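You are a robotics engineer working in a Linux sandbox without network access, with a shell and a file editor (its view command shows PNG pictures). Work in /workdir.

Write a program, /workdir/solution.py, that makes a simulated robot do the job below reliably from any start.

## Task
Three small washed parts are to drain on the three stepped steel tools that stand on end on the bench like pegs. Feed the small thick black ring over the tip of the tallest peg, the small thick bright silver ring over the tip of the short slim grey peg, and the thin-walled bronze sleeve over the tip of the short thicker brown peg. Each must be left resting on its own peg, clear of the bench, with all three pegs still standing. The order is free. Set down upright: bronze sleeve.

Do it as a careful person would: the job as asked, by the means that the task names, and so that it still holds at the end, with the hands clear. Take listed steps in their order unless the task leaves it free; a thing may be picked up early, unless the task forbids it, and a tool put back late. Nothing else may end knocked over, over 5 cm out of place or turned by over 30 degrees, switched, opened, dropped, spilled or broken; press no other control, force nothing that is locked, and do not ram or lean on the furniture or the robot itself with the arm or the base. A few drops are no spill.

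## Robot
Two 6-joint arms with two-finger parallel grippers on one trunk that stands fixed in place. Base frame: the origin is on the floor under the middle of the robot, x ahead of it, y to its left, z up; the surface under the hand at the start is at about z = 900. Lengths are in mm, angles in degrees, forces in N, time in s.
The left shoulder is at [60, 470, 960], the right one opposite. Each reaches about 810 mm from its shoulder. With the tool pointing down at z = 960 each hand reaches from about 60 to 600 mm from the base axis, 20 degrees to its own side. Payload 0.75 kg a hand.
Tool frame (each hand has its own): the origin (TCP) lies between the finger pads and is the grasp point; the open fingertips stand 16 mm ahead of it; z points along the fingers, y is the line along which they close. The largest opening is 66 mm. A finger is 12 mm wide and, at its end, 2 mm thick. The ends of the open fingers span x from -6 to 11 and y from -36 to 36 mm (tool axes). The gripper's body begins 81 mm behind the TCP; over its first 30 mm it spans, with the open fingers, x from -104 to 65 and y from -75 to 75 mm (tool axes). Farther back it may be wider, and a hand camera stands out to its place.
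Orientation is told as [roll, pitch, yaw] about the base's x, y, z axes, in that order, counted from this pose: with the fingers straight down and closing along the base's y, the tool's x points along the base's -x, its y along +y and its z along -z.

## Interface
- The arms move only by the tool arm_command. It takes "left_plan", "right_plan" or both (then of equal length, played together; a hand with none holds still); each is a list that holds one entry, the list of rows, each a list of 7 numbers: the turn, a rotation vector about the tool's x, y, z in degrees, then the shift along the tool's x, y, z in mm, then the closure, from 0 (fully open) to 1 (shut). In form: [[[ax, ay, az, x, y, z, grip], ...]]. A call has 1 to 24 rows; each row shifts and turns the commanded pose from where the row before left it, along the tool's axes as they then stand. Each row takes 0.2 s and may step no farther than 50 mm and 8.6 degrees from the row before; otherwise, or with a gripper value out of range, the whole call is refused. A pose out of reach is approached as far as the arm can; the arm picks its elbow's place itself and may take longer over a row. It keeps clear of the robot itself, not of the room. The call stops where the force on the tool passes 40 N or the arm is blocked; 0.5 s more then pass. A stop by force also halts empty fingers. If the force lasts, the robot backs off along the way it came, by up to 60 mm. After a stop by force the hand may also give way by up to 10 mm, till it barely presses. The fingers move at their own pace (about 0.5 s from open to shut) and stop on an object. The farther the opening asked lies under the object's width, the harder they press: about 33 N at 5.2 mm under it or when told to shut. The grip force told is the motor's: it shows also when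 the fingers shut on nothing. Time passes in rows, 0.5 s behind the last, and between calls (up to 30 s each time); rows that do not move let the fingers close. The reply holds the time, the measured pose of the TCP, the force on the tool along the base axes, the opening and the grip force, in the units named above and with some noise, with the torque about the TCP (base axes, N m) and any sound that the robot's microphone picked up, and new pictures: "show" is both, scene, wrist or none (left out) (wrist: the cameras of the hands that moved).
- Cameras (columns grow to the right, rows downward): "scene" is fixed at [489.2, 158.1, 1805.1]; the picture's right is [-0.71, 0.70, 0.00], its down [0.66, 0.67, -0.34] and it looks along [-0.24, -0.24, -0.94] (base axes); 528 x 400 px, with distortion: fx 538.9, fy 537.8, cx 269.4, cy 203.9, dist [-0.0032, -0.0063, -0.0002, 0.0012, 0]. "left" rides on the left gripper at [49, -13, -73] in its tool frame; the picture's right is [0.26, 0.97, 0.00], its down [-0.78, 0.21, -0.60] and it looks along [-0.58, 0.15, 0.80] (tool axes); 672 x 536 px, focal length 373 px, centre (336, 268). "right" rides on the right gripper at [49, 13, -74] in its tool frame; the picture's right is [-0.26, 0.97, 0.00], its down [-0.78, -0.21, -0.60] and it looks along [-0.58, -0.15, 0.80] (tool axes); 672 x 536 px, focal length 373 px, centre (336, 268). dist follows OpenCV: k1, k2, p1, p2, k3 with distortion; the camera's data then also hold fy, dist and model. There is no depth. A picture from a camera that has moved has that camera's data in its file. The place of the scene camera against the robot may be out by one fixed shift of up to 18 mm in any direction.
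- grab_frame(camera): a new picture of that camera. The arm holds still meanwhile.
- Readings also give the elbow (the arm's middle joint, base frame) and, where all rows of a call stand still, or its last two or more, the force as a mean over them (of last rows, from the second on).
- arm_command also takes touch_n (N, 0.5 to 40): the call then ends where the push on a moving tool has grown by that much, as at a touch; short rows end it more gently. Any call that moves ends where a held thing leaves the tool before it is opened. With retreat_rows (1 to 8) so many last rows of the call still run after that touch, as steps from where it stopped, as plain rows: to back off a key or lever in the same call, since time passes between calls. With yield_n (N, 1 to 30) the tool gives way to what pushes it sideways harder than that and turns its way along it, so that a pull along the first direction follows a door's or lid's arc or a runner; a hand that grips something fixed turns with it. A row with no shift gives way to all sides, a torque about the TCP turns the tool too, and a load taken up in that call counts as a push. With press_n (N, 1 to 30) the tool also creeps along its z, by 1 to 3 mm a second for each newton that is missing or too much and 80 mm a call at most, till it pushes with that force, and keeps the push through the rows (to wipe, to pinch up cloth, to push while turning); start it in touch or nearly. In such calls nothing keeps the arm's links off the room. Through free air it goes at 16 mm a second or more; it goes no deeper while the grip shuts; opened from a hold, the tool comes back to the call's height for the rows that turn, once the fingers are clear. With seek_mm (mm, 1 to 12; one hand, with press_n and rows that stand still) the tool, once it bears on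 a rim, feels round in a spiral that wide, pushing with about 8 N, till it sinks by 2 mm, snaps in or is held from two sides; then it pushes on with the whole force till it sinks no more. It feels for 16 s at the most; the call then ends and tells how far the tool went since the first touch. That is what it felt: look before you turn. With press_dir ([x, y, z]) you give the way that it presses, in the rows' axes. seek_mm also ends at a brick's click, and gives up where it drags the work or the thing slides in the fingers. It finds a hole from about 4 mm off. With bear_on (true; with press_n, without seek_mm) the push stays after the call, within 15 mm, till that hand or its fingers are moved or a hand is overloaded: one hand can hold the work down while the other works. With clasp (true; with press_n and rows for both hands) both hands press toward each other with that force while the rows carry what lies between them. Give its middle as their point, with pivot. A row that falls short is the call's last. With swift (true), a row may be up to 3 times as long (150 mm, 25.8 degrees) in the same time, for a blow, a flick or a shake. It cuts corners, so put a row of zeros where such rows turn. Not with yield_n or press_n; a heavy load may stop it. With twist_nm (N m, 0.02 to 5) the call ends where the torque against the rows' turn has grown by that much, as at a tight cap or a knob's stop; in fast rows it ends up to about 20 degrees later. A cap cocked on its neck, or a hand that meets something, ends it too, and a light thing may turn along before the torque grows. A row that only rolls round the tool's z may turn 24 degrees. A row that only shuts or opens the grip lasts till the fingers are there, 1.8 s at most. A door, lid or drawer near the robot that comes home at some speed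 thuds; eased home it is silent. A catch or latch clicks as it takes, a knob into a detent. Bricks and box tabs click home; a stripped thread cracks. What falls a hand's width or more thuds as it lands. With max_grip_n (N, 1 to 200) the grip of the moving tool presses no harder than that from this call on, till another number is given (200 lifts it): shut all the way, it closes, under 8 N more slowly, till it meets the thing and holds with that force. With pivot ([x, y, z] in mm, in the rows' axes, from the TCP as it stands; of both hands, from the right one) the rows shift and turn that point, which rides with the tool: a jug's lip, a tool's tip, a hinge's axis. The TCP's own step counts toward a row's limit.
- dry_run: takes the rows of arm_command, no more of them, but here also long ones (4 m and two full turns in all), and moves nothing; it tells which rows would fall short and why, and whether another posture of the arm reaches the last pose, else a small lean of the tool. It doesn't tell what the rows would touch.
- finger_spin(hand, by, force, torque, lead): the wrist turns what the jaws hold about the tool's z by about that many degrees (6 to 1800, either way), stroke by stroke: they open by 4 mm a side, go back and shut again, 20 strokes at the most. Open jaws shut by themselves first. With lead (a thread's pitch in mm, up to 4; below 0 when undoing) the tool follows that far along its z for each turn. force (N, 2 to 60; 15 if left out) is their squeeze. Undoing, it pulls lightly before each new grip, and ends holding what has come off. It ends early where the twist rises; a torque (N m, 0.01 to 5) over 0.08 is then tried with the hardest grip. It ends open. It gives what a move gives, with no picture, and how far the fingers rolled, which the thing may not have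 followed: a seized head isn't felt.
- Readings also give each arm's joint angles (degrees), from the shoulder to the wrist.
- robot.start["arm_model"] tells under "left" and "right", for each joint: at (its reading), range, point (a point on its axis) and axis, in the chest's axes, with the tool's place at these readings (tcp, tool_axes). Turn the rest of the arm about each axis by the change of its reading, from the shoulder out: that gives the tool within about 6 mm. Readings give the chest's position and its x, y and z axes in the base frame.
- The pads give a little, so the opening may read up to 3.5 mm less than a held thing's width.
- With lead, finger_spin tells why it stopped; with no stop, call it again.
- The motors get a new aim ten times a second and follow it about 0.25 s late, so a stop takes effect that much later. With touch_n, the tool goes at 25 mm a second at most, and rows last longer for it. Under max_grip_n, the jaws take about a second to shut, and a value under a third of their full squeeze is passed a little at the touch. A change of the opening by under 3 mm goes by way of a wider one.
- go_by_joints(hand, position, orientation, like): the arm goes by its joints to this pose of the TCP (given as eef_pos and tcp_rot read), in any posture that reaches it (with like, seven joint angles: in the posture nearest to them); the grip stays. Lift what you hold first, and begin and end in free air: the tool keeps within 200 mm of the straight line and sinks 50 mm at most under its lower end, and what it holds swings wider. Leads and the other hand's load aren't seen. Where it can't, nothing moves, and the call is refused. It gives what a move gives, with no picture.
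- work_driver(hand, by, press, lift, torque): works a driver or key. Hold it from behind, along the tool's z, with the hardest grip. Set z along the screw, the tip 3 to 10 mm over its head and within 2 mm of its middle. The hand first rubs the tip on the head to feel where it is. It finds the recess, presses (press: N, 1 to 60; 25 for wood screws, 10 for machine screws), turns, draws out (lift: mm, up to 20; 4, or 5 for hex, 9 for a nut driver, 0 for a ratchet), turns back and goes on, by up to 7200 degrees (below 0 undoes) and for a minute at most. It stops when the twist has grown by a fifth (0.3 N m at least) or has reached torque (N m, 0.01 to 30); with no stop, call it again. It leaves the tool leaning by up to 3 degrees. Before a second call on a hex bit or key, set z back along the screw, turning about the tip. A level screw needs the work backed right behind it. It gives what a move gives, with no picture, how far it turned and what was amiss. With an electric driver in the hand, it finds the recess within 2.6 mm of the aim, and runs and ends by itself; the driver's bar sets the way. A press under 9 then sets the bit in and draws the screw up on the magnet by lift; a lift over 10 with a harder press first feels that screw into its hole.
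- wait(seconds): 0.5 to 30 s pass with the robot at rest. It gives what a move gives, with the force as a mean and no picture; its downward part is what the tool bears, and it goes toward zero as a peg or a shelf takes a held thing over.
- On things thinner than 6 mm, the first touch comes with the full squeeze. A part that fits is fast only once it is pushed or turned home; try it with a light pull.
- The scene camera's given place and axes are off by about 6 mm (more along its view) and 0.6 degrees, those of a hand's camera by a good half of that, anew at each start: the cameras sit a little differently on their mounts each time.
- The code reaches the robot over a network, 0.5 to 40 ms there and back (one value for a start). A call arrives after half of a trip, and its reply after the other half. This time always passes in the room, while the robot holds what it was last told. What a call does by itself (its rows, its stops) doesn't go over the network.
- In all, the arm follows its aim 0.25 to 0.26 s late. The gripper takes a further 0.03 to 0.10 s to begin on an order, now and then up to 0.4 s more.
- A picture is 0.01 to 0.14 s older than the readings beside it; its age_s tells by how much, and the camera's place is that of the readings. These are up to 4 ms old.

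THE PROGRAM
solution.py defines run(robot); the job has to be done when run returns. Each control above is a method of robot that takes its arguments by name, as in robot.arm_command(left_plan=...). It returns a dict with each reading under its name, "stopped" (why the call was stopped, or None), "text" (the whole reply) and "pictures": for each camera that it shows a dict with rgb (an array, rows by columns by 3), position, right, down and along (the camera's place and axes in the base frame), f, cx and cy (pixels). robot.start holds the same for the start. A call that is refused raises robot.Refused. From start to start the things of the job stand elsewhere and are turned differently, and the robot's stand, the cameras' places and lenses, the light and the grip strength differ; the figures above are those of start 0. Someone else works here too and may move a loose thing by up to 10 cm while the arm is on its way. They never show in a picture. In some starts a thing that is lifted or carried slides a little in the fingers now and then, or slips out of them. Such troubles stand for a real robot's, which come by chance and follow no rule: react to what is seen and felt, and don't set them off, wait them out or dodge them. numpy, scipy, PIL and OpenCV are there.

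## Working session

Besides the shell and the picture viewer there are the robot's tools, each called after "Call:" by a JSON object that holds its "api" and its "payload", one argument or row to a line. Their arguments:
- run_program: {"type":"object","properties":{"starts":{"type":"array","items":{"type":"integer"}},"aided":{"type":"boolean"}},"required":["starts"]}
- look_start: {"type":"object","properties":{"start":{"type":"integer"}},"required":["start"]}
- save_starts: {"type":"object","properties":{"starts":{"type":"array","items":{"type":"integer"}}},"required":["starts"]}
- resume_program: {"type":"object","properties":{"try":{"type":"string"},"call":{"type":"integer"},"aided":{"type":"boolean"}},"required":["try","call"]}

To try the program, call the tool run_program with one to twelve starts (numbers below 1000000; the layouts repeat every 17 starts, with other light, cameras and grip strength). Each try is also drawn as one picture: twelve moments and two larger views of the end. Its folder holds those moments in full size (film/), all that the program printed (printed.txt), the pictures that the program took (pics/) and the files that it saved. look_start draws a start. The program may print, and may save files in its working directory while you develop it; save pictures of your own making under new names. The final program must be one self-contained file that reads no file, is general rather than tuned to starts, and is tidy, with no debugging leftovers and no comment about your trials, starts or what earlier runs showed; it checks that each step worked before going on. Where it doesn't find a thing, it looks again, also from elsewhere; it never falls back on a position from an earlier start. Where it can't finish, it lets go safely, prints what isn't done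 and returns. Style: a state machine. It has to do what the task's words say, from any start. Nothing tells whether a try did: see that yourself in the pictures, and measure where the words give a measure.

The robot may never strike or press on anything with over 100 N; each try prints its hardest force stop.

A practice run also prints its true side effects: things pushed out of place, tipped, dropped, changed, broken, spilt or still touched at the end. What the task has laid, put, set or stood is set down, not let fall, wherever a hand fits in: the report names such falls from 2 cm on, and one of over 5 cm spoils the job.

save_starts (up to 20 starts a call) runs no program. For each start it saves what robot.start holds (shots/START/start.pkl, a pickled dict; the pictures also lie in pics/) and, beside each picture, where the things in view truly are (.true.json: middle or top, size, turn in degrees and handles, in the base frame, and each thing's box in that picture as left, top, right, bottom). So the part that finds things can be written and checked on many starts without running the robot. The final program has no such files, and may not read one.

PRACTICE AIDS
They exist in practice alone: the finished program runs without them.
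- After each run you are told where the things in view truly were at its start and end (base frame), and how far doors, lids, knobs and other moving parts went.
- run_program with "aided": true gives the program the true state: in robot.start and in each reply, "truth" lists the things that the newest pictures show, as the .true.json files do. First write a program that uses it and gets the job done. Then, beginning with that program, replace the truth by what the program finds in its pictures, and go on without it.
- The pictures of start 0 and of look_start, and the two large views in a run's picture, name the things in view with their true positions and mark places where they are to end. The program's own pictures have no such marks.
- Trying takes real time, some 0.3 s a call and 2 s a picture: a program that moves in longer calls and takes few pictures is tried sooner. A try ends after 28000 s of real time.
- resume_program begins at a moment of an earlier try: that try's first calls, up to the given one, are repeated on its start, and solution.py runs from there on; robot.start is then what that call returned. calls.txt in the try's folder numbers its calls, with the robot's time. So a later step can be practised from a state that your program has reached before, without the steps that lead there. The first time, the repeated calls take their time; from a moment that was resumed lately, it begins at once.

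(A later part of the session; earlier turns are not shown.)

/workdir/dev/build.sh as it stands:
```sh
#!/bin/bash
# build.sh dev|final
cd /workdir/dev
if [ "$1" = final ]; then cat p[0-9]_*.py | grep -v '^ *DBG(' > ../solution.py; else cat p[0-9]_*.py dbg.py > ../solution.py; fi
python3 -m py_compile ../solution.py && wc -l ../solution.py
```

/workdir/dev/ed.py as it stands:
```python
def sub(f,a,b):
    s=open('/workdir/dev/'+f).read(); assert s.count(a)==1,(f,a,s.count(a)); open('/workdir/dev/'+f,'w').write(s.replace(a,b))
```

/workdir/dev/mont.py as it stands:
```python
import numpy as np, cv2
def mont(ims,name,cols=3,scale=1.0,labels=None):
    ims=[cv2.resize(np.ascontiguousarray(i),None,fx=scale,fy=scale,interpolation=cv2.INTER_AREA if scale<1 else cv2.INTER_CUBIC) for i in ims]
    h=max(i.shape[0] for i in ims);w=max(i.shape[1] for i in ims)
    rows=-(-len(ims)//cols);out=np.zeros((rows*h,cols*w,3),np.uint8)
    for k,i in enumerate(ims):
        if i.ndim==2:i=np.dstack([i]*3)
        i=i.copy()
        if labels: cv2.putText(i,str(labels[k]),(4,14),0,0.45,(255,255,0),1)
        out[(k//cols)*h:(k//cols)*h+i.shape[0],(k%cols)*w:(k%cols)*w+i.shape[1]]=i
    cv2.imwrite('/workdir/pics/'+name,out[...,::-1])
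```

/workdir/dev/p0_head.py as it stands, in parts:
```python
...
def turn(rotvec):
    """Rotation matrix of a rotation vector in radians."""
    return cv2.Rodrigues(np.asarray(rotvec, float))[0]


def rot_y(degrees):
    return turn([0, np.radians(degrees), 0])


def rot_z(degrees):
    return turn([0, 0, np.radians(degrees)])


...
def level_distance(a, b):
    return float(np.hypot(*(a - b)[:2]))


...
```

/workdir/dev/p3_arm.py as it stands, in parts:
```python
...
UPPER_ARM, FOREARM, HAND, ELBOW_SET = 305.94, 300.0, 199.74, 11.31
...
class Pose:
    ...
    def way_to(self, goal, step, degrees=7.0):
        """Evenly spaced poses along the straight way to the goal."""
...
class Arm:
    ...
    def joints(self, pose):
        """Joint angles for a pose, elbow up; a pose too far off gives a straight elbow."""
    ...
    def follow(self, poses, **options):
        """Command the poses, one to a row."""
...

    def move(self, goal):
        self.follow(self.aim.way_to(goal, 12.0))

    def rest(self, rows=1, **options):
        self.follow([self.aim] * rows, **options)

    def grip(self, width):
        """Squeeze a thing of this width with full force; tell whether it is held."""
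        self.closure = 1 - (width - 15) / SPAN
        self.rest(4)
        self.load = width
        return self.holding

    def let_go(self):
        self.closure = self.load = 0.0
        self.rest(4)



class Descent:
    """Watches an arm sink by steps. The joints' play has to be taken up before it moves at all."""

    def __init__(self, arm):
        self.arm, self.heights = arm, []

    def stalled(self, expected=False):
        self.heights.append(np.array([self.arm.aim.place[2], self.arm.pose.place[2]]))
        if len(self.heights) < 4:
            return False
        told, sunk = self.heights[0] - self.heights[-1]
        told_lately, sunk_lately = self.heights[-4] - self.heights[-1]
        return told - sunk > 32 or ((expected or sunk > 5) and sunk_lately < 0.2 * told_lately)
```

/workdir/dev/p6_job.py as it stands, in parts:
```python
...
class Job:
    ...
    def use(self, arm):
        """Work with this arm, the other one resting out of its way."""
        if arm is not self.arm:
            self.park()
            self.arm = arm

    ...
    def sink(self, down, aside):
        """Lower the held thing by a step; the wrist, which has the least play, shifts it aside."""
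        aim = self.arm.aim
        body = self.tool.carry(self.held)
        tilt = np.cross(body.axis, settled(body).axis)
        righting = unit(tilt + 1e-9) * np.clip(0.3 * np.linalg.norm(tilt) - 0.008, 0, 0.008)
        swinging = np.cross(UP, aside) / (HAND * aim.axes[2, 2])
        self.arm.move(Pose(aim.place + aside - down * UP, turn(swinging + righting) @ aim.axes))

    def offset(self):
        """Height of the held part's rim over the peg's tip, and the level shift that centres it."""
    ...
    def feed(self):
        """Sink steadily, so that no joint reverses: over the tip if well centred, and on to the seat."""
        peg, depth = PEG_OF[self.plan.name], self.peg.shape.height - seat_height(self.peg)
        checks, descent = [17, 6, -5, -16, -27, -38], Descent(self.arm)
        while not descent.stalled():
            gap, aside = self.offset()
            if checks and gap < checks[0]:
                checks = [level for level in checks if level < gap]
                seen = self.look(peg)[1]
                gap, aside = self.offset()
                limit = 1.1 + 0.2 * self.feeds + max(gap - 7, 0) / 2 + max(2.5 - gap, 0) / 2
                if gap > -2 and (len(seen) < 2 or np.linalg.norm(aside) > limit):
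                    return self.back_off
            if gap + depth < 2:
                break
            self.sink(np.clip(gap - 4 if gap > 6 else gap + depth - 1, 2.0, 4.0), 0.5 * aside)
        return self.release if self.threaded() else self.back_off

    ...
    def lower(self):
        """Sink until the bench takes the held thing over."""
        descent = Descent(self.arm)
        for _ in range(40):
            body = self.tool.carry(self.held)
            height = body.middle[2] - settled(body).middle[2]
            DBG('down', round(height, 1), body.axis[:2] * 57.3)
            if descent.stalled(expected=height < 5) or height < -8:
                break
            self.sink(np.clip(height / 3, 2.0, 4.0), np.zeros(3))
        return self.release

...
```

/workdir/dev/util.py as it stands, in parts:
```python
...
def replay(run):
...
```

```bash
cd /workdir/dev && cat t10.py; python3 t10.py 009_start6 58 106 | cut -c1-200
```

```text
from util import *
run,lo,hi=sys.argv[1],int(sys.argv[2]),int(sys.argv[3])
pq=pc=None
for i,a,k,o in replay(run):
    q,c=a.joints(a.pose),a.joints(a.aim)
    if lo<=i<=hi: print(i,'P' if o.get('pictures') else ' ','dc',(c-pc)[[0,1,2,4]],'dq',(q-pq)[[0,1,2,4]],'lead',(c-q)[[0,1,2,4]],'zlead %.1f'%(a.aim.place-a.pose.place)[2],'Fz',o[a.name+'_ft_force'][2])
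    pq,pc=q,c
58   dc [ 0.   -4.95 -3.94  5.03] dq [-0.12 -3.05 -3.31  4.15] lead [-0.35 -1.09 -1.36  0.37] zlead 15.1 Fz -11.0
59 P dc [0. 0. 0. 0.] dq [-0.03 -0.03 -0.03 -0.01] lead [-0.32 -1.06 -1.34  0.38] zlead 14.8 Fz -11.6
60   dc [ -4.44  31.12 -74.71  22.77] dq [ -4.35  30.11 -76.13  23.34] lead [-0.42 -0.04  0.08 -0.18] zlead 0.3 Fz 6.3
61 P dc [0. 0. 0. 0.] dq [-0.    0.01  0.06 -0.07] lead [-0.42 -0.05  0.03 -0.11] zlead 0.7 Fz 5.2
62   dc [-1.49  0.8  -1.14  0.11] dq [-1.47  0.7  -0.81  0.24] lead [-0.44  0.04 -0.31 -0.24] zlead 2.5 Fz -14.5
63 P dc [0. 0. 0. 0.] dq [-0.09  0.01 -0.04  0.04] lead [-0.35  0.03 -0.27 -0.28] zlead 2.4 Fz -11.0
64   dc [-0.   -0.36  1.43 -1.12] dq [-0.01  0.06  0.35 -0.41] lead [-0.34 -0.39  0.81 -0.99] zlead 0.7 Fz 5.9
65   dc [ 0.   -0.29  1.23 -0.83] dq [ 0.01  0.09  1.54 -1.23] lead [-0.35 -0.77  0.5  -0.59] zlead 6.3 Fz 6.2
66 P dc [0. 0. 0. 0.] dq [ 0.01 -0.06  0.29 -0.13] lead [-0.36 -0.71  0.21 -0.46] zlead 7.5 Fz 6.4
67   dc [ 0.   -0.28  1.12 -0.54] dq [-0.07  0.16  1.3  -0.84] lead [-0.29 -1.15  0.04 -0.16] zlead 13.0 Fz 7.2
68 P dc [0. 0. 0. 0.] dq [ 0.02 -0.04  0.1  -0.07] lead [-0.31 -1.11 -0.07 -0.09] zlead 13.2 Fz 7.3
69   dc [  0.     3.73 -13.19   9.46] dq [ -0.01   1.78 -11.25   8.37] lead [-0.29  0.84 -2.01  1.  ] zlead 3.0 Fz -15.5
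70 P dc [0. 0. 0. 0.] dq [-0.    0.06 -0.11  0.05] lead [-0.29  0.78 -1.91  0.95] zlead 3.0 Fz -15.2
71   dc [ 0.08 -3.83 11.25 -9.12] dq [-0.09 -0.6   9.29 -7.58] lead [-0.13 -2.44  0.05 -0.58] zlead 28.6 Fz 8.2
72 P dc [0. 0. 0. 0.] dq [ 0.06 -0.32  0.74 -0.64] lead [-0.19 -2.13 -0.69  0.06] zlead 29.1 Fz 8.0
73   dc [ 0.22 -2.43  0.28 -0.48] dq [ 0.14 -2.23  0.13 -0.3 ] lead [-0.1  -2.33 -0.54 -0.13] zlead 30.5 Fz -3.6
74 P dc [0. 0. 0. 0.] dq [ 0.07 -0.07 -0.03 -0.01] lead [-0.18 -2.26 -0.51 -0.12] zlead 29.5 Fz 1.7
75   dc [-0.   -0.29  1.12 -0.54] dq [ 0.   -0.35  0.9  -0.45] lead [-0.18 -2.19 -0.3  -0.2 ] zlead 27.3 Fz 8.7
76   dc [-0.   -0.32  1.28 -0.9 ] dq [ 0.03 -0.27  1.08 -0.71] lead [-0.21 -2.23 -0.09 -0.4 ] zlead 26.7 Fz 9.1
77   dc [-0.   -0.31  1.32 -1.05] dq [-0.02 -0.09  1.16 -1.07] lead [-0.19 -2.45  0.06 -0.38] zlead 27.9 Fz 8.3
78 P dc [0. 0. 0. 0.] dq [ 0.01 -0.1   0.2  -0.2 ] lead [-0.2  -2.35 -0.14 -0.18] zlead 27.8 Fz 8.5
79   dc [-0.   -0.24  1.07 -0.64] dq [-0.02 -0.39  1.37 -0.98] lead [-0.17 -2.2  -0.44  0.17] zlead 27.5 Fz 8.0
80   dc [-0.   -0.24  1.15 -0.85] dq [ 0.06 -0.43  1.48 -0.96] lead [-0.23 -2.01 -0.77  0.28] zlead 27.7 Fz 5.9
81   dc [ 0.   -0.25  1.29 -1.22] dq [-0.01 -0.07  0.37 -0.2 ] lead [-0.22 -2.19  0.14 -0.75] zlead 25.3 Fz 7.4
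82   dc [-0.   -0.21  1.18 -1.23] dq [-0.04 -0.12  1.34 -1.53] lead [-0.19 -2.29 -0.02 -0.45] zlead 26.9 Fz 6.5
83 P dc [0. 0. 0. 0.] dq [ 0.03 -0.03 -0.01  0.04] lead [-0.22 -2.26 -0.01 -0.48] zlead 26.6 Fz 5.0
84   dc [ 0.   -0.17  1.01 -0.77] dq [ 0.02 -0.31  1.39 -1.18] lead [-0.24 -2.12 -0.39 -0.08] zlead 26.9 Fz 6.3
85   dc [ 0.   -0.16  1.02 -0.87] dq [ 0.03 -0.18  0.77 -0.61] lead [-0.27 -2.1  -0.13 -0.33] zlead 25.4 Fz 5.4
86   dc [ 0.   -0.15  1.05 -0.98] dq [ 0.05 -0.02  0.41 -0.5 ] lead [-0.32 -2.22  0.5  -0.82] zlead 23.1 Fz 5.2
87 P dc [0. 0. 0. 0.] dq [ 0.01 -0.02  0.03 -0.01] lead [-0.33 -2.21  0.47 -0.8 ] zlead 23.1 Fz 5.7
88   dc [ 0.   -0.12  1.   -0.92] dq [-0.06 -0.02  1.52 -1.29] lead [-0.27 -2.31 -0.05 -0.43] zlead 27.4 Fz 4.4
89   dc [ 0.   -0.11  0.97 -0.91] dq [ 0.02 -0.22  0.96 -0.84] lead [-0.29 -2.2  -0.04 -0.5 ] zlead 26.3 Fz 5.3
90 P dc [0. 0. 0. 0.] dq [ 0.01 -0.02  0.01  0.01] lead [-0.29 -2.19 -0.05 -0.51] zlead 26.2 Fz 4.1
91   dc [ 0.   -0.09  0.99 -1.03] dq [-0.01 -0.04  0.8  -0.75] lead [-0.28 -2.24  0.14 -0.79] zlead 26.0 Fz 4.6
92   dc [ 0.   -0.08  0.96 -1.02] dq [ 0.04 -0.13  1.18 -1.35] lead [-0.32 -2.18 -0.08 -0.46] zlead 26.3 Fz 4.0
93   dc [ 0.   -0.05  0.87 -0.86] dq [-0.02 -0.11  0.83 -0.83] lead [-0.3  -2.13 -0.04 -0.49] zlead 25.5 Fz 4.0
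94 P dc [0. 0. 0. 0.] dq [ 0.   -0.03  0.08 -0.04] lead [-0.3  -2.1  -0.11 -0.45] zlead 25.6 Fz 3.2
95   dc [ 0.03  0.2   0.36 -0.43] dq [ 0.05 -0.01  0.39 -0.58] lead [-0.32 -1.88 -0.14 -0.3 ] zlead 23.0 Fz 2.3
96   dc [ 0.02  0.22  0.29 -0.26] dq [ 0.02 -0.02  0.45 -0.32] lead [-0.32 -1.65 -0.3  -0.24] zlead 21.4 Fz 0.1
97   dc [ 0.04  0.22  0.33 -0.39] dq [ 0.02 -0.05  0.29 -0.24] lead [-0.31 -1.38 -0.26 -0.38] zlead 18.5 Fz 2.9
98   dc [ 0.04  0.22  0.34 -0.45] dq [ 0.01  0.01  0.12 -0.15] lead [-0.28 -1.16 -0.04 -0.69] zlead 15.2 Fz 1.6
99   dc [ 0.02  0.24  0.3  -0.4 ] dq [-0.06  0.01  0.29 -0.59] lead [-0.21 -0.93 -0.03 -0.5 ] zlead 12.0 Fz 4.1
100   dc [ 0.01  0.25  0.2  -0.14] dq [ 0.03  0.02  1.05 -0.97] lead [-0.22 -0.7  -0.87  0.34] zlead 13.9 Fz 2.8
101 P dc [0. 0. 0. 0.] dq [-0.01 -0.01  0.08 -0.07] lead [-0.21 -0.69 -0.95  0.4 ] zlead 14.2 Fz 4.0
102   dc [ 0.02  0.25  0.21 -0.17] dq [ 0.01 -0.01 -0.03  0.24] lead [-0.2  -0.43 -0.72  0.  ] zlead 10.5 Fz -5.1
103   dc [ 0.02  0.26  0.25 -0.34] dq [ 0.01  0.01 -0.01 -0.2 ] lead [-0.19 -0.17 -0.46 -0.14] zlead 6.0 Fz 1.9
104   dc [ 0.02  0.27  0.18 -0.15] dq [-0.02 -0.02  0.06 -0.14] lead [-0.15  0.11 -0.34 -0.15] zlead 1.9 Fz -5.6
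105   dc [0. 0. 0. 0.] dq [ 0.02 -0.02  0.05 -0.12] lead [-0.17  0.13 -0.39 -0.02] zlead 1.7 Fz -3.6
106   dc [ 0.   -0.04 -2.23  2.27] dq [ 0.02  0.01 -1.74  1.83] lead [-0.18  0.09 -0.88  0.41] zlead 4.9 Fz -7.5
```

```bash
cd /workdir/dev && cat util.py; ls ../runs; cat > t12.py <<'E'
from util import *
import glob,os
import matplotlib; matplotlib.use('Agg'); import matplotlib.pyplot as plt
E
python3 -c "import matplotlib" 
```

```text
import sys,pickle,time,json,glob
from mont import mont
import os
def DBG(*a):
    if os.environ.get("V"): print(*a)
for _f in sorted(glob.glob('/workdir/dev/p[0-9]_*.py')): exec(compile(open(_f).read(),_f,'exec'))
NAME={'dark spacer':'black ring','stepped mandrel':'tall peg','steel spacer':'silver ring','puller collet':'grey peg','bronze bush':'bronze sleeve','bush driver':'brown peg'}
def rpy(a): return Rotation.from_euler('xyz',a,degrees=True).as_matrix()@np.diag([-1.,1,-1])
def hview(o,h):
    v=View(o['pictures'][h]);R=rpy(o[h+'_tcp_rot']);p=np.array(o[h+'_eef_pos'])
    for s in (1,-1): v.cover(((FINGER+[0,o[h+'_width']/2,0])*[1,s,1])@R.T+p,12)
    return v
def truth(o):
    return {NAME[t['name']]:Body(SHAPES[NAME[t['name']]],np.array([*t['centre'][:2],t['foot_top_z'][0]])) for t in o if t['name'] in NAME}
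def draw(v,bodies,crop=None,z=1,blockers=(),mask=True):
    im=(255*(v.rgb/255.)**.6).astype('uint8')
    if mask: im[v.free==0]=im[v.free==0]*np.array([.8,.8,1])
    im=cv2.resize(im,None,fx=z,fy=z,interpolation=cv2.INTER_CUBIC);allp=[]
    for k,b in enumerate(bodies):
        P=v.project(v.edges_of(b,max(5*v.pixel_size(b.top)/z,1),[(o,0) for o in bodies if o is not b and blockers])[0]);P=(P+.5)*z-.5;allp.append(P)
        for x,y in P:
            if 0<=x<im.shape[1]-1 and 0<=y<im.shape[0]-1: im[int(y+.5),int(x+.5)]=[(0,255,0),(255,0,0),(0,255,255),(255,255,0),(255,0,255),(255,255,255)][k%6]
    if crop:
        P=np.vstack(allp);c=np.clip((P.min(0)+P.max(0))/2-crop/2,0,np.array(im.shape[1::-1])-crop).astype(int)
        im=im[c[1]:c[1]+crop,c[0]:c[0]+crop]
    return im
np.set_printoptions(suppress=True,linewidth=200,precision=2)
class FakeRobot:
    def __init__(s,st): s.start=st
def replay(run):
    st,L=pickle.load(open(f'/workdir/runs/{run}/log.pkl','rb'))
    A={h:Arm(FakeRobot(st),h) for h in ('left','right')}
    for i,(k,o) in enumerate(L):
        h='left' if 'left_plan' in k else 'right';a=A[h]
        for r in k[h+'_plan'][0]: a.aim=Pose(a.aim.place+a.aim.axes@np.array(r[3:6]),a.aim.axes@turn(np.radians(r[:3])))
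        a.reading=o
        if o['stopped']: a.aim=a.pose
        yield i+1,a,k,o
002_start0
003_start2
004_start1
004_start10
004_start14
004_start8
005_start13
005_start7
006_start0
007_start1
007_start2
007_start3
007_start4
007_start5
007_start8
008_start1
008_start4
008_start8
009_start1
009_start10
009_start11
009_start6
009_start7
009_start9Traceback (most recent call last):
  File "<string>", line 1, in <module>
    import matplotlib
ModuleNotFoundError: No module named 'matplotlib'
```

```bash
cd /workdir/dev && cat > t12.py <<'E'
from util import *
import glob,os
rows=[]
for d in sorted(glob.glob('/workdir/runs/00[679]_*')):
    run=os.path.basename(d)
    if not os.path.exists(d+'/log.pkl'): continue
    P={}
    for i,a,k,o in replay(run):
        q,c=a.joints(a.pose),a.joints(a.aim)
        if a.name in P:
            pq,pc=P[a.name]
            rows.append((run,a.name,i,q,c-q,q-pq,c-pc,o[a.name+'_width']<55))
        P[a.name]=(q,c)
pickle.dump(rows,open('leads.pkl','wb'))
print(len(rows))
E
python3 t12.py
cat > t13.py <<'E'
import pickle,numpy as np,cv2
np.set_printoptions(precision=2,suppress=True,linewidth=200)
rows=pickle.load(open('leads.pkl','rb'))
def arms(q):
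    a=np.radians(q[1]+11.31);b=np.radians(q[1]+q[2]);c=b+np.radians(q[4])*np.cos(np.radians(q[3]))
    return np.sin(a),np.sin(b),np.sin(c)
ims=[]
for j,rng in ((0,1.5),(1,3),(2,3),(4,1.5)):
    im=np.full((420,520,3),255,np.uint8);cv2.line(im,(0,210),(520,210),(0,0,0))
    for t in (-2,-1,1,2): cv2.line(im,(0,int(210-t/rng*200)),(520,int(210-t/rng*200)),(220,220,220))
    for run,h,i,q,lead,dq,dc,load in rows:
        if abs(dq[j])>0.25 and dq[j]*dc[j]>0:
            s=arms(q);x=(s[0]*306*2+s[1]*300*1+s[2]*200*.4)/1000 if j!=2 else (s[1]*300+s[2]*200*.5)/400
            cv2.circle(im,(int(20+x*480),int(210-lead[j]/rng*200)),2 if abs(dc[j])<3 else 4,(255,0,0) if dq[j]>0 else (0,0,255),-1 if abs(dc[j])<3 else 1)
    cv2.putText(im,f'joint {j}',(10,20),0,.6,(0,0,0));ims.append(im)
cv2.imwrite('/workdir/pics/v.png',np.vstack([np.hstack(ims[:2]),np.hstack(ims[2:])])[...,::-1])
E
python3 t13.py
```

```text
1827
```

View /workdir/pics/v.png

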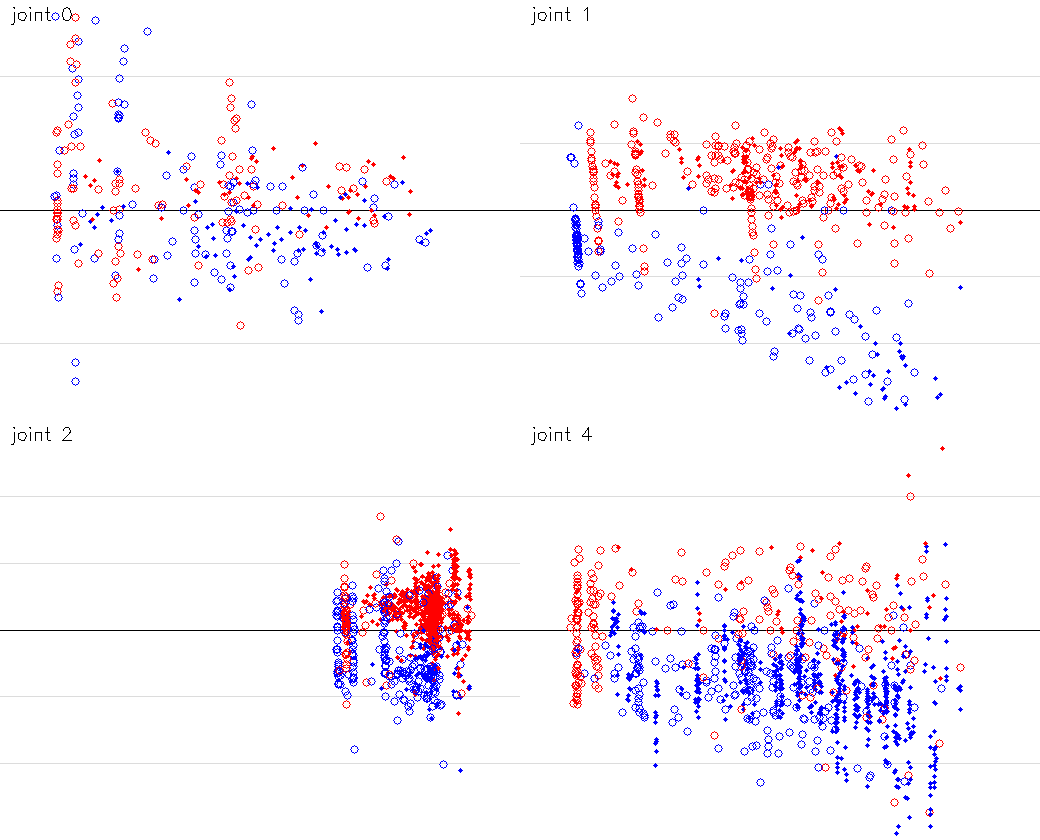

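```bash
cd /workdir/dev && cat > t13.py <<'E'
import pickle,numpy as np
np.set_printoptions(precision=2,suppress=True,linewidth=200)
rows=pickle.load(open('leads.pkl','rb'))
U=[];D=[]
for run,h,i,q,lead,dq,dc,load in rows:
    if abs(dq[1])>0.25 and dq[1]*dc[1]>0:
        r=306*np.sin(np.radians(q[1]+11.31))+300*np.sin(np.radians(q[1]+q[2]))
        (D if dq[1]>0 else U).append((r,lead[1],abs(dc[1])))
for n,A in (('up',U),('down',D)):
    A=np.array(A)
    for lo in range(200,600,50):
        s=A[(A[:,0]>=lo)&(A[:,0]<lo+50)&(A[:,2]<10)]
        if len(s): print(n,lo+25,len(s),np.percentile(s[:,1],[0,10,50,90,100]))
E
python3 t13.py
```

```text
up 225 5 [-1.14 -1.11 -1.   -0.74 -0.58]
up 275 9 [-1.77 -1.64 -1.07 -0.58  0.32]
up 325 13 [-1.96 -1.84 -1.18 -0.73  0.38]
up 375 18 [-2.2  -1.99 -1.51 -0.08  0.64]
up 425 20 [-2.66 -2.45 -1.63 -0.37  0.81]
up 475 26 [-2.97 -2.81 -2.37 -1.82  0.  ]
up 525 10 [-3.43 -3.39 -2.82 -2.53 -2.44]
up 575 1 [-1.17 -1.17 -1.17 -1.17 -1.17]
down 225 53 [-0.92  0.01  0.46  1.02  1.67]
down 275 23 [0.18 0.33 0.6  0.95 1.09]
down 325 41 [-1.55  0.31  0.77  0.99  1.27]
down 375 62 [-0.11  0.04  0.46  0.93  1.05]
down 425 45 [-0.28  0.11  0.52  0.96  1.22]
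down 475 14 [-0.5  -0.14  0.23  0.76  1.06]
down 525 17 [-0.27  0.03  0.32  0.93  1.19]
down 575 3 [-0.28 -0.26 -0.19 -0.06 -0.02]
```

```bash
cd /workdir/dev && cat > e1.py <<'E'
from ed import sub
sub('p3_arm.py','''    def move(self, goal):
        self.follow(self.aim.way_to(goal, 12.0))
''','''    def move(self, goal):
        """Move the command straight to a goal nearby, after taking up the shoulder's play.

        The shoulder rises only once its command leads by an angle that grows with the reach.
        """
        read, told, wanted = (self.joints(pose) for pose in (self.pose, self.aim, goal))
        reach = level_distance(goal.place - HAND * goal.axes[:, 2], self.shoulder)
        play = 0.0
        if wanted[1] > told[1] + 0.1:
            play = max(read[1] + 0.1 - told[1], 0)
        elif wanted[1] < told[1] - 0.1:
            play = min(read[1] - (reach - 100) / 230 - told[1], 0)
        rotation = rot_z(told[0]) @ rot_y(play) @ rot_z(-told[0])
        start, goal = (Pose(self.shoulder + rotation @ (pose.place - self.shoulder), rotation @ pose.axes)
                       for pose in (self.aim, goal))
        self.follow((self.aim.way_to(start, 25.0) if abs(play) > 0.3 else []) + start.way_to(goal, 12.0))
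''')
sub('p3_arm.py','''

class Descent:
    """Watches an arm sink by steps. The joints' play has to be taken up before it moves at all."""

    def __init__(self, arm):
        self.arm, self.heights = arm, []

    def stalled(self, expected=False):
        self.heights.append(np.array([self.arm.aim.place[2], self.arm.pose.place[2]]))
        if len(self.heights) < 4:
            return False
        told, sunk = self.heights[0] - self.heights[-1]
        told_lately, sunk_lately = self.heights[-4] - self.heights[-1]
        return told - sunk > 32 or ((expected or sunk > 5) and sunk_lately < 0.2 * told_lately)
''','''
def stalled(steps, expected=False):
    """Whether a descent has met something; its steps are pairs of the depth told and gone."""
    if len(steps) < 3:
        return False
    (told, sunk), (told_lately, sunk_lately) = np.sum(steps, 0), np.sum(steps[-3:], 0)
    return told - sunk > 28 or ((expected or sunk > 5) and sunk_lately < 0.2 * told_lately)
''')
sub('p6_job.py','''        """Lower the held thing by a step; the wrist, which has the least play, shifts it aside."""
        aim = self.arm.aim
''','''        """Lower the held thing by a step; the wrist, which has the least play, shifts it aside."""
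        aim, height = self.arm.aim, self.arm.pose.place[2]
''')
sub('p6_job.py','''turn(swinging + righting) @ aim.axes))
''','''turn(swinging + righting) @ aim.axes))
        return down, height - self.arm.pose.place[2]
''')
sub('p6_job.py','''        checks, descent = [17, 6, -5, -16, -27, -38], Descent(self.arm)
        while not descent.stalled():''','''        checks, steps = [17, 6, -5, -16, -27, -38], []
        while not stalled(steps):''')
sub('p6_job.py','''            self.sink(np.clip(gap - 4 if gap > 6 else gap + depth - 1, 2.0, 4.0), 0.5 * aside)''',
'''            steps.append(self.sink(np.clip(gap - 4 if gap > 6 else gap + depth - 1, 2, 4), 0.5 * aside))''')
sub('p6_job.py','''        descent = Descent(self.arm)
        for _ in range(40):''','''        steps = []
        while len(steps) < 40:''')
sub('p6_job.py','''            if descent.stalled(expected=height < 5) or height < -8:
                break
            self.sink(np.clip(height / 3, 2.0, 4.0), np.zeros(3))''','''            if stalled(steps, expected=height < 5) or height < -8:
                break
            steps.append(self.sink(np.clip(height / 3, 2, 4), np.zeros(3)))''')
E
python3 e1.py && ./build.sh dev; cat t7.py; cat ../runs/009_start6/calls.txt | head -20
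```

```text
1387 ../solution.py
from util import *
import types
for s in range(17):
    st=pickle.load(open(f'../shots/{s}/start.pkl','rb'));J=Job(types.SimpleNamespace(start=st));J.use=lambda a:None
    T=truth(json.load(open(f'../shots/{s}/pics/000_scene.true.json'))['things'])
    for n,b in T.items():J.atlas.note(n,b);J.atlas.known.add(n)
    out=[];t=time.time();tr=0
    while J.choose()==J.approach:
        p=J.plan;g=closing_in(p.body,p.axes);held=g[-1].take(p.body);c,ax=J.best_feeding(p.arm,p.name,held)
        t0=time.time();way=route(p.arm,g[-1].shifted(40*UP),holding_upright(held,ax,J.peg.top+33*UP),J.obstacles(p.name),held,970);tr+=time.time()-t0
        pts=cloud(J.obstacles(p.name))
        out.append(f"{p.name[:3]} {p.arm.name[0]} {p.to_peg:d} l{angle_between(p.axes[:,2],-UP):.0f} rows{len(way)} low{sum(w.place[2]<985 for w in way)} min{min(w.place[2] for w in way):.0f} max{max(w.place[2] for w in way):.0f} r{min(clearance(w,pts,held) for w in way):.0f}")
        J.atlas.known.discard(p.name);J.on_peg.add(p.name)
    print(s,' | '.join(out),round(time.time()-t,1),round(tr,1))
1 4.0 s arm_command
2 8.2 s arm_command
3 10.7 s arm_command
4 11.4 s arm_command
5 15.0 s arm_command
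6 15.7 s arm_command
7 19.4 s arm_command
8 20.1 s arm_command
9 26.6 s arm_command
10 30.9 s arm_command
11 31.7 s arm_command
12 34.4 s arm_command
13 35.2 s arm_command
14 36.4 s arm_command
15 37.1 s arm_command
16 38.1 s arm_command
17 38.8 s arm_command
18 39.5 s arm_command
19 40.3 s arm_command
20 41.8 s arm_command
```

Call:
{"api": "run_program", "payload": {
  "starts": [6,12,15,16,26,30],
  "aided": true
}}

```text
start 6: the program ran to its end; ended at 187 s after 127 calls; force stops 0; side effects: spacer tipped; picture: runs/010_start6/film.png
truly, at the start (base frame, mm): dark spacer middle [329.0, 136.0, 913.0], turned -28.0 degrees; stepped mandrel middle [520.0, 29.0, 980.0], turned -173.0 degrees; steel spacer middle [334.0, 55.0, 914.0], turned 27.0 degrees; puller collet middle [495.0, -66.0, 945.0], turned 75.0 degrees; bronze bush middle [319.0, -72.0, 922.0], turned -168.0 degrees; bush driver middle [487.0, -155.0, 946.0], turned 80.0 degrees; inspection cover middle [400.0, 260.0, 904.0], turned -90.0 degrees; pliers handle middle [541.0, -263.0, 906.0], turned to -0.0 degrees (shut 0.0, open 14.0); soak pan middle [615.0, 185.0, 925.0], turned -90.0 degrees; circlip pliers middle [571.0, -281.0, 905.0], turned -90.0 degrees
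truly, at the end (base frame, mm): dark spacer middle [362.0, 108.0, 922.0], turned -140.0 degrees; stepped mandrel middle [520.0, 29.0, 980.0], turned -173.0 degrees; steel spacer middle [495.0, -67.0, 975.0], turned 22.0 degrees; puller collet middle [495.0, -66.0, 945.0], turned 75.0 degrees; bronze bush middle [487.0, -155.0, 994.0], turned -167.0 degrees; bush driver middle [487.0, -155.0, 946.0], turned 80.0 degrees; red shop rag middle [396.0, 471.0, 901.0], its own corners [[297.0, 560.0, 901.0], [307.0, 378.0, 901.0], [492.0, 390.0, 902.0], [480.0, 572.0, 901.0]], 92% lying open; wire brush middle [380.0, 770.0, 920.0], turned -90.0 degrees; inspection cover middle [400.0, 260.0, 904.0], turned -90.0 degrees
truly, parts that move: pliers handle turns from 0 (shut) to 14 (open) degrees: -0 at the start, -0 to -0 on the way, -0 at the end; gauge needle turns from 0 (shut) to 270 (open) degrees: -0 at the start, -0 to -0 on the way, -0 at the end; gauge lifter slides from 0 (shut) to 20 (open) mm: -0 at the start, -0 to -0 on the way, -0 at the end; oil seal slides from 0 (shut) to 8 (open) mm: 0 at the start, 0 to 0 on the way, 0 at the end; hosed input shaft turns from 0 (shut) to 360 (open) degrees: -0 at the start, -0 to -0 on the way, -0 at the end
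Interrupted in 'lift': stopped in row 1 (right hand): the held thing left the tool; the commanded pose is now the measured one
Interrupted in 'carry': stopped in row 10 (left hand): the held thing left the tool; the commanded pose is now the measured one
Not done: the black ring is not on the tall peg.
real 210 cpu 21

start 12: the program ran to its end; ended at 224 s after 158 calls; force stops 0; side effects: none; picture: runs/010_start12/film.png
truly, at the start (base frame, mm): dark spacer middle [373.0, 158.0, 913.0], turned 5.0 degrees; stepped mandrel middle [345.0, -81.0, 980.0], turned -44.0 degrees; steel spacer middle [295.0, -178.0, 914.0], turned 14.0 degrees; puller collet middle [497.0, -163.0, 945.0], turned 23.0 degrees; bronze bush middle [314.0, -273.0, 922.0], turned -83.0 degrees; bush driver middle [449.0, -298.0, 946.0], turned 25.0 degrees; red shop rag middle [396.0, 471.0, 901.0], its own corners [[297.0, 560.0, 901.0], [307.0, 378.0, 901.0], [492.0, 390.0, 902.0], [480.0, 572.0, 901.0]], 92% lying open; pliers handle middle [541.0, -263.0, 906.0], turned to -0.0 degrees (shut 0.0, open 14.0); inspection cover middle [400.0, 260.0, 904.0], turned -90.0 degrees; oil seal middle [580.0, 480.0, 926.0], slid to 0.0 (shut 0.0, open 8.0); wire brush middle [380.0, 770.0, 920.0], turned -90.0 degrees; circlip pliers middle [571.0, -281.0, 905.0], turned -90.0 degrees; gauge needle middle [652.0, 367.0, 1063.0], turned to -0.0 degrees (shut 0.0, open 270.0); seal carrier middle [580.0, 480.0, 912.0], turned -90.0 degrees; neutral switch middle [639.0, -347.0, 910.0], turned -135.0 degrees; gauge lifter middle [680.0, 341.0, 1011.0], slid to -0.0 (shut 0.0, open 20.0)
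truly, at the end (base frame, mm): dark spacer middle [345.0, -80.0, 1023.0], turned 5.0 degrees; stepped mandrel middle [345.0, -81.0, 980.0], turned -44.0 degrees; steel spacer middle [496.0, -163.0, 975.0], turned 58.0 degrees; puller collet middle [497.0, -163.0, 945.0], turned 23.0 degrees; bronze bush middle [448.0, -299.0, 994.0], turned -93.0 degrees; bush driver middle [449.0, -298.0, 946.0], turned 25.0 degrees; red shop rag middle [396.0, 471.0, 901.0], its own corners [[297.0, 560.0, 901.0], [307.0, 378.0, 901.0], [492.0, 390.0, 902.0], [480.0, 572.0, 901.0]], 92% lying open; inspection cover middle [400.0, 260.0, 904.0], turned -90.0 degrees
truly, parts that move: pliers handle turns from 0 (shut) to 14 (open) degrees: -0 at the start, -0 to -0 on the way, -0 at the end; oil seal slides from 0 (shut) to 8 (open) mm: 0 at the start, 0 to 0 on the way, 0 at the end; gauge needle turns from 0 (shut) to 270 (open) degrees: -0 at the start, -0 to -0 on the way, -0 at the end; gauge lifter slides from 0 (shut) to 20 (open) mm: -0 at the start, -0 to -0 on the way, -0 at the end; press ram slides from 0 (shut) to 85 (open) mm: 0 at the start, 0 to 0 on the way, 0 at the end
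real 266 cpu 24

start 15: the program ran to its end; ended at 194 s after 162 calls; force stops 0; side effects: none; picture: runs/010_start15/film.png
truly, at the start (base frame, mm): dark spacer middle [407.0, 154.0, 913.0], turned 172.0 degrees; stepped mandrel middle [341.0, 66.0, 980.0], turned 8.0 degrees; steel spacer middle [329.0, -129.0, 914.0], turned -71.0 degrees; puller collet middle [503.0, 14.0, 945.0], turned 157.0 degrees; bronze bush middle [357.0, -259.0, 922.0], turned 148.0 degrees; bush driver middle [484.0, -196.0, 946.0], turned -10.0 degrees; red shop rag middle [396.0, 521.0, 901.0], its own corners [[297.0, 610.0, 901.0], [307.0, 428.0, 901.0], [492.0, 440.0, 902.0], [480.0, 622.0, 901.0]], 92% lying open; inspection cover middle [400.0, 310.0, 904.0], turned -90.0 degrees; gauge needle middle [652.0, 417.0, 1063.0], turned to -0.0 degrees (shut 0.0, open 270.0); oil seal middle [580.0, 530.0, 926.0], slid to 0.0 (shut 0.0, open 8.0); seal carrier middle [580.0, 530.0, 912.0], turned -90.0 degrees; pliers handle middle [541.0, -212.0, 906.0], turned to -0.0 degrees (shut 0.0, open 14.0); wire brush middle [380.0, 820.0, 920.0], turned -90.0 degrees; gauge lifter middle [680.0, 391.0, 1011.0], slid to -0.0 (shut 0.0, open 20.0); circlip pliers middle [571.0, -231.0, 905.0], turned -90.0 degrees
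truly, at the end (base frame, mm): dark spacer middle [341.0, 66.0, 1023.0], turned 166.0 degrees; stepped mandrel middle [341.0, 66.0, 980.0], turned 8.0 degrees; steel spacer middle [502.0, 15.0, 975.0], turned -51.0 degrees; puller collet middle [503.0, 14.0, 945.0], turned 157.0 degrees; bronze bush middle [485.0, -196.0, 994.0], turned 145.0 degrees; bush driver middle [484.0, -196.0, 946.0], turned -10.0 degrees; red shop rag middle [396.0, 521.0, 901.0], its own corners [[297.0, 610.0, 901.0], [307.0, 428.0, 901.0], [492.0, 440.0, 902.0], [480.0, 622.0, 901.0]], 92% lying open; inspection cover middle [400.0, 310.0, 904.0], turned -90.0 degrees; oil seal middle [580.0, 530.0, 926.0], slid to 0.0 (shut 0.0, open 8.0); bolted input shaft middle [685.0, -584.0, 1112.0], turned to 0.0 degrees (shut 0.0, open 360.0)
truly, parts that move: gauge needle turns from 0 (shut) to 270 (open) degrees: -0 at the start, -0 to -0 on the way, -0 at the end; oil seal slides from 0 (shut) to 8 (open) mm: 0 at the start, 0 to 0 on the way, 0 at the end; pliers handle turns from 0 (shut) to 14 (open) degrees: -0 at the start, -0 to -0 on the way, -0 at the end; gauge lifter slides from 0 (shut) to 20 (open) mm: -0 at the start, -0 to -0 on the way, -0 at the end; bolted input shaft turns from 0 (shut) to 360 (open) degrees: 0 at the start, 0 to 0 on the way, 0 at the end; hosed input shaft turns from 0 (shut) to 360 (open) degrees: -0 at the start, -0 to -0 on the way, -0 at the end
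real 236 cpu 14

start 16: the program ran to its end; ended at 189 s after 146 calls; force stops 0; side effects: none; picture: runs/010_start16/film.png
truly, at the start (base frame, mm): dark spacer middle [331.0, 179.0, 913.0], turned 113.0 degrees; stepped mandrel middle [365.0, 35.0, 980.0], turned -151.0 degrees; steel spacer middle [270.0, 17.0, 914.0], turned 56.0 degrees; puller collet middle [440.0, 2.0, 945.0], turned 56.0 degrees; bronze bush middle [353.0, -147.0, 922.0], turned 93.0 degrees; bush driver middle [411.0, -279.0, 946.0], turned 86.0 degrees; pliers handle middle [491.0, -212.0, 906.0], turned to -0.0 degrees (shut 0.0, open 14.0); circlip pliers middle [521.0, -231.0, 905.0], turned -90.0 degrees; inspection cover middle [350.0, 310.0, 904.0], turned -90.0 degrees; neutral switch middle [589.0, -296.0, 910.0], turned -135.0 degrees; pump drive gear middle [611.0, -246.0, 907.0], turned -96.0 degrees; soak pan middle [565.0, 235.0, 925.0], turned -90.0 degrees; pump ring gear middle [616.0, -246.0, 907.0], turned -95.0 degrees; breather middle [592.0, -317.0, 907.0], turned 37.0 degrees; washer middle [590.0, -338.0, 901.0], turned -90.0 degrees; cap nut middle [593.0, -352.0, 904.0], turned -90.0 degrees
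truly, at the end (base frame, mm): dark spacer middle [365.0, 35.0, 1023.0], turned 104.0 degrees; stepped mandrel middle [365.0, 35.0, 980.0], turned -151.0 degrees; steel spacer middle [439.0, 1.0, 975.0], turned 115.0 degrees; puller collet middle [440.0, 2.0, 945.0], turned 56.0 degrees; bronze bush middle [409.0, -279.0, 994.0], turned 74.0 degrees; bush driver middle [411.0, -279.0, 946.0], turned 85.0 degrees; red shop rag middle [346.0, 521.0, 901.0], its own corners [[247.0, 610.0, 901.0], [257.0, 428.0, 901.0], [442.0, 440.0, 902.0], [430.0, 622.0, 901.0]], 92% lying open; inspection cover middle [350.0, 310.0, 904.0], turned -90.0 degrees; bolted input shaft middle [635.0, -584.0, 1112.0], turned to 0.0 degrees (shut 0.0, open 360.0); oil seal middle [530.0, 530.0, 926.0], slid to 0.0 (shut 0.0, open 8.0); seal carrier middle [530.0, 530.0, 912.0], turned -90.0 degrees
truly, parts that move: pliers handle turns from 0 (shut) to 14 (open) degrees: -0 at the start, -0 to -0 on the way, -0 at the end; bolted input shaft turns from 0 (shut) to 360 (open) degrees: 0 at the start, 0 to 0 on the way, 0 at the end; oil seal slides from 0 (shut) to 8 (open) mm: 0 at the start, 0 to 0 on the way, 0 at the end; gauge lifter slides from 0 (shut) to 20 (open) mm: -0 at the start, -0 to -0 on the way, -0 at the end; press ram slides from 0 (shut) to 85 (open) mm: 0 at the start, 0 to 0 on the way, 0 at the end; gauge needle turns from 0 (shut) to 270 (open) degrees: -0 at the start, -0 to -0 on the way, -0 at the end; hosed input shaft turns from 0 (shut) to 360 (open) degrees: -0 at the start, -0 to -0 on the way, -0 at the end
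real 230 cpu 17

start 26: the program ran to its end; ended at 208 s after 159 calls; force stops 0; side effects: none; picture: runs/010_start26/film.png
truly, at the start (base frame, mm): dark spacer middle [490.0, 156.0, 913.0], turned 113.0 degrees; stepped mandrel middle [496.0, 38.0, 980.0], turned 8.0 degrees; steel spacer middle [447.0, -88.0, 914.0], turned -156.0 degrees; puller collet middle [581.0, -36.0, 945.0], turned 110.0 degrees; bronze bush middle [457.0, -315.0, 922.0], turned 138.0 degrees; bush driver middle [563.0, -217.0, 946.0], turned -21.0 degrees; red shop rag middle [496.0, 471.0, 901.0], its own corners [[397.0, 560.0, 901.0], [407.0, 377.0, 901.0], [592.0, 390.0, 902.0], [580.0, 572.0, 901.0]], 92% lying open; inspection cover middle [500.0, 260.0, 904.0], turned -90.0 degrees; wire brush middle [480.0, 770.0, 920.0], turned -90.0 degrees
truly, at the end (base frame, mm): dark spacer middle [496.0, 38.0, 1023.0], turned 117.0 degrees; stepped mandrel middle [496.0, 38.0, 980.0], turned 8.0 degrees; steel spacer middle [580.0, -37.0, 975.0], turned -140.0 degrees; puller collet middle [581.0, -36.0, 945.0], turned 110.0 degrees; bronze bush middle [563.0, -218.0, 994.0], turned 140.0 degrees; bush driver middle [563.0, -217.0, 946.0], turned -21.0 degrees; red shop rag middle [496.0, 471.0, 901.0], its own corners [[397.0, 560.0, 901.0], [407.0, 377.0, 901.0], [592.0, 390.0, 902.0], [580.0, 572.0, 901.0]], 92% lying open
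truly, parts that move: pliers handle turns from 0 (shut) to 14 (open) degrees: -0 at the start, -0 to -0 on the way, -0 at the end; gauge lifter slides from 0 (shut) to 20 (open) mm: -0 at the start, -0 to -0 on the way, -0 at the end; oil seal slides from 0 (shut) to 8 (open) mm: 0 at the start, 0 to 0 on the way, 0 at the end; hosed input shaft turns from 0 (shut) to 360 (open) degrees: -0 at the start, -0 to -0 on the way, -0 at the end
real 251 cpu 19

start 30: the program ran to its end; ended at 172 s after 140 calls; force stops 0; side effects: none; picture: runs/010_start30/film.png
truly, at the start (base frame, mm): dark spacer middle [337.0, 272.0, 913.0], turned 136.0 degrees; stepped mandrel middle [316.0, 165.0, 980.0], turned 28.0 degrees; steel spacer middle [413.0, 49.0, 914.0], turned -127.0 degrees; puller collet middle [413.0, -31.0, 945.0], turned -84.0 degrees; bronze bush middle [264.0, -193.0, 922.0], turned 73.0 degrees; bush driver middle [408.0, -129.0, 946.0], turned 131.0 degrees; pliers handle middle [491.0, -13.0, 906.0], turned to -0.0 degrees (shut 0.0, open 14.0); circlip pliers middle [521.0, -31.0, 905.0], turned -90.0 degrees; neutral switch middle [589.0, -97.0, 910.0], turned -135.0 degrees; breather middle [592.0, -117.0, 907.0], turned 37.0 degrees; washer middle [590.0, -138.0, 901.0], turned -90.0 degrees; cap nut middle [593.0, -152.0, 904.0], turned -90.0 degrees; nut middle [606.0, -141.0, 903.0], turned -80.0 degrees
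truly, at the end (base frame, mm): dark spacer middle [316.0, 166.0, 1023.0], turned 114.0 degrees; stepped mandrel middle [316.0, 165.0, 980.0], turned 28.0 degrees; steel spacer middle [413.0, -30.0, 975.0], turned -104.0 degrees; puller collet middle [413.0, -31.0, 945.0], turned -84.0 degrees; bronze bush middle [408.0, -129.0, 994.0], turned 67.0 degrees; bush driver middle [408.0, -129.0, 946.0], turned 131.0 degrees; bolted input shaft middle [635.0, -385.0, 1112.0], turned to 0.0 degrees (shut 0.0, open 360.0); soak pan middle [565.0, 435.0, 925.0], turned -90.0 degrees
truly, parts that move: pliers handle turns from 0 (shut) to 14 (open) degrees: -0 at the start, -0 to -0 on the way, -0 at the end; gauge lifter slides from 0 (shut) to 20 (open) mm: -0 at the start, -0 to -0 on the way, -0 at the end; bolted input shaft turns from 0 (shut) to 360 (open) degrees: 0 at the start, 0 to 0 on the way, 0 at the end; spanners drawer slides from 0 (shut) to 400 (open) mm: 0 at the start, 0 to 0 on the way, 0 at the end
real 210 cpu 15
```

```bash
cd /workdir/dev && ./rep.sh 010; awk '$1>=100' ../runs/010_start6/dbg.txt | cut -c1-150 | tail -60
```

```text
== 010_start12

  15 bronze sleeve right 0.2 24 True MISS(bronze 0.98 155 0.18)@19 survey@19 adopt(bronze 0.85 339,-206 )@21 
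  26 silver ring right 1.0 32 True [entry 0.4 on 1.1 end -29.9 pegtilt 0 held 0.76] 
  66 bronze sleeve right 1.0 28 True [entry 0.3 on 0.8 end -19.6 pegtilt 0 held 0.66] MISS(grey 0.66 273 0.49)@103 
  103 black ring left 1.4 40 True MISS(grey 1.0 518 0.47)@106 MISS(grey 1.0 465 0.48)@108 [entry 0.2 on 1.0 end -50.1 pegtilt 1 held 0.74] survey@152
== 010_start15

  11 bronze sleeve right 0.0 28 True back_off@37 [entry 0.8 on 1.8 end -20.3 pegtilt 0 held 0.72] 
  63 black ring left 0.0 28 True [entry 1.1 on 1.2 end -50.2 pegtilt 0 held 0.75] 
  110 silver ring left 0.7 36 True [entry 2.7 on 2.7 end -29.6 pegtilt 0 held 0.79] survey@154
== 010_start16

  13 black ring left 0.0 28 True [entry 0.3 on 1.4 end -48.7 pegtilt 0 held 0.77] 
  62 bronze sleeve right 0.0 28 True [entry 0.5 on 0.8 end -20.6 pegtilt 0 held 0.76] 
  99 silver ring right 2.5 40 True [entry 0.4 on 1.3 end -29.2 pegtilt 0 held 0.83] survey@139
== 010_start26

  15 bronze sleeve right 0.0 28 True [entry 0.5 on 0.9 end -19.7 pegtilt 0 held 0.62] 
  55 black ring left 1.3 40 True back_off@80 [entry 0.8 on 2.0 end -49.7 pegtilt 0 held 0.74] 
  111 silver ring right 2.7 44 True [entry -1.0 on 1.1 end -30.1 pegtilt 0 held 0.71] survey@153
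== 010_start30

  8 bronze sleeve right 0.0 28 True [entry 0.9 on 0.9 end -21.3 pegtilt 0 held 0.64] 
  49 black ring left 0.1 24 True [entry 0.5 on 1.2 end -49.2 pegtilt 0 held 0.8] 
  97 silver ring left 0.5 28 True [entry 0.9 on 1.4 end -28.7 pegtilt 0 held 0.76] survey@135
== 010_start6

  8 bronze sleeve right 0.0 28 True REPLY(stopped in row 1 (right hand): the held thing left the tool; the commanded pose is now the) recover@22 survey@23 adopt(bronze 0.88 326,-76 )@25 
  27 silver ring right 0.1 28 True [entry 0.2 on 1.5 end -29.7 pegtilt 0 held 0.85] 
  67 bronze sleeve right 1.0 28 True [entry 1.3 on 1.5 end -21.7 pegtilt 0 held 0.63] 
  104 black ring left 2.7 44 True REPLY(stopped in row 10 (left hand): the held thing left the tool; the commanded pose is now the) recover@120 survey@121 adopt(black 0.78 365,103 L)@123
100 offset -21.7 [-0.8  0.2] [-0.4  0.3]
100 offset -21.7 [-0.8  0.2] [-0.4  0.3]
100 STATE release
104 seated silver ring 0.61 211 0.79 [-0.4 -2.1  1.2] 2.2
104 seated bronze sleeve 0.92 150 0.87 [ 0.2 -0.2  1. ] 1.5
104 STATE choose
104 PLAN black ring left 2.7 44 True
105 STATE approach
107 absorb black ring False 0.87 0.91 [ 9.3  8.9  3.2 -0.6 -0.4] 9.7
107 absorb brown peg False 0.67 0.53 [ 9.   6.5 -0.6  0.   0.7] 3.5
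109 seated silver ring 0.73 376 0.75 [ 0.4  3.1 -0.5] 2.9
109 absorb black ring False 0.88 1.0 [ 0.2  3.   0.4 -0.1 -0.4] 2.7
109 absorb brown peg False 0.62 0.64 [ 2.1 -0.7 -1.1 -0.5  0.1] 1.1
111 seated silver ring 0.78 355 0.81 [-4.6  8.8 -0.7] 1.9
111 absorb black ring False 0.86 1.0 [ 0.   1.1 -0.3 -0.1 -0.3] 1.3
111 absorb brown peg False 0.65 0.69 [ 1.3 -0.  -0.5 -0.1  0. ] 0.5
111 STATE grasp
112 lack [ 0.8 -3.  -9.4]
113 lack [-0.4  0.  -5.3]
114 lack [-1.3  0.9 -3.4]
115 lack [-1.9  1.2 -3. ]
116 lack [-0.3  0.3 -0.6]
117 grip 44.0 33.1 [-0.2 -0.2 -0.1]
117 STATE lift
119 held 0.83 0.7 [19.   0.  17.2] [-41.6   0.5 -39.5]
119 STATE carry
120 REPLY stopped in row 10 (left hand): the held thing left the tool; the commanded pose is now the measured one []
120 STATE recover
121 STATE survey
123 absorb tall peg False 0.66 1.0 [-7.5 -7.2  2.7 -0.6  1.5] 3.7
123 adopt black ring 0.78 [364.7 103.1 918.6] [-0.7  0.8  0. ] True
123 absorb black ring True 0.85 1.0 [ 0.   0.  -3.8  0.  -0. ] 0.9
126 seated silver ring 0.7 296 0.91 [ 0.9 -2.   0.2] 3.6
126 seated bronze sleeve 0.98 252 0.9 [ 0.4 -0.5  0.3] 3.3
126 absorb brown peg False 0.69 0.53 [ 0.2 -0.4 -0.5  0.  -0. ] 0.0
126 absorb tall peg False 0.7 1.0 [ 2.6 -1.4 -0.3  0.1 -0.2] 1.4
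126 absorb black ring False 0.8 1.0 [ 1.3  0.9 -0.2  0.  -0. ] 0.3
126 STATE search
126 STATE choose
126 STATE withdraw
127 STATE report
```

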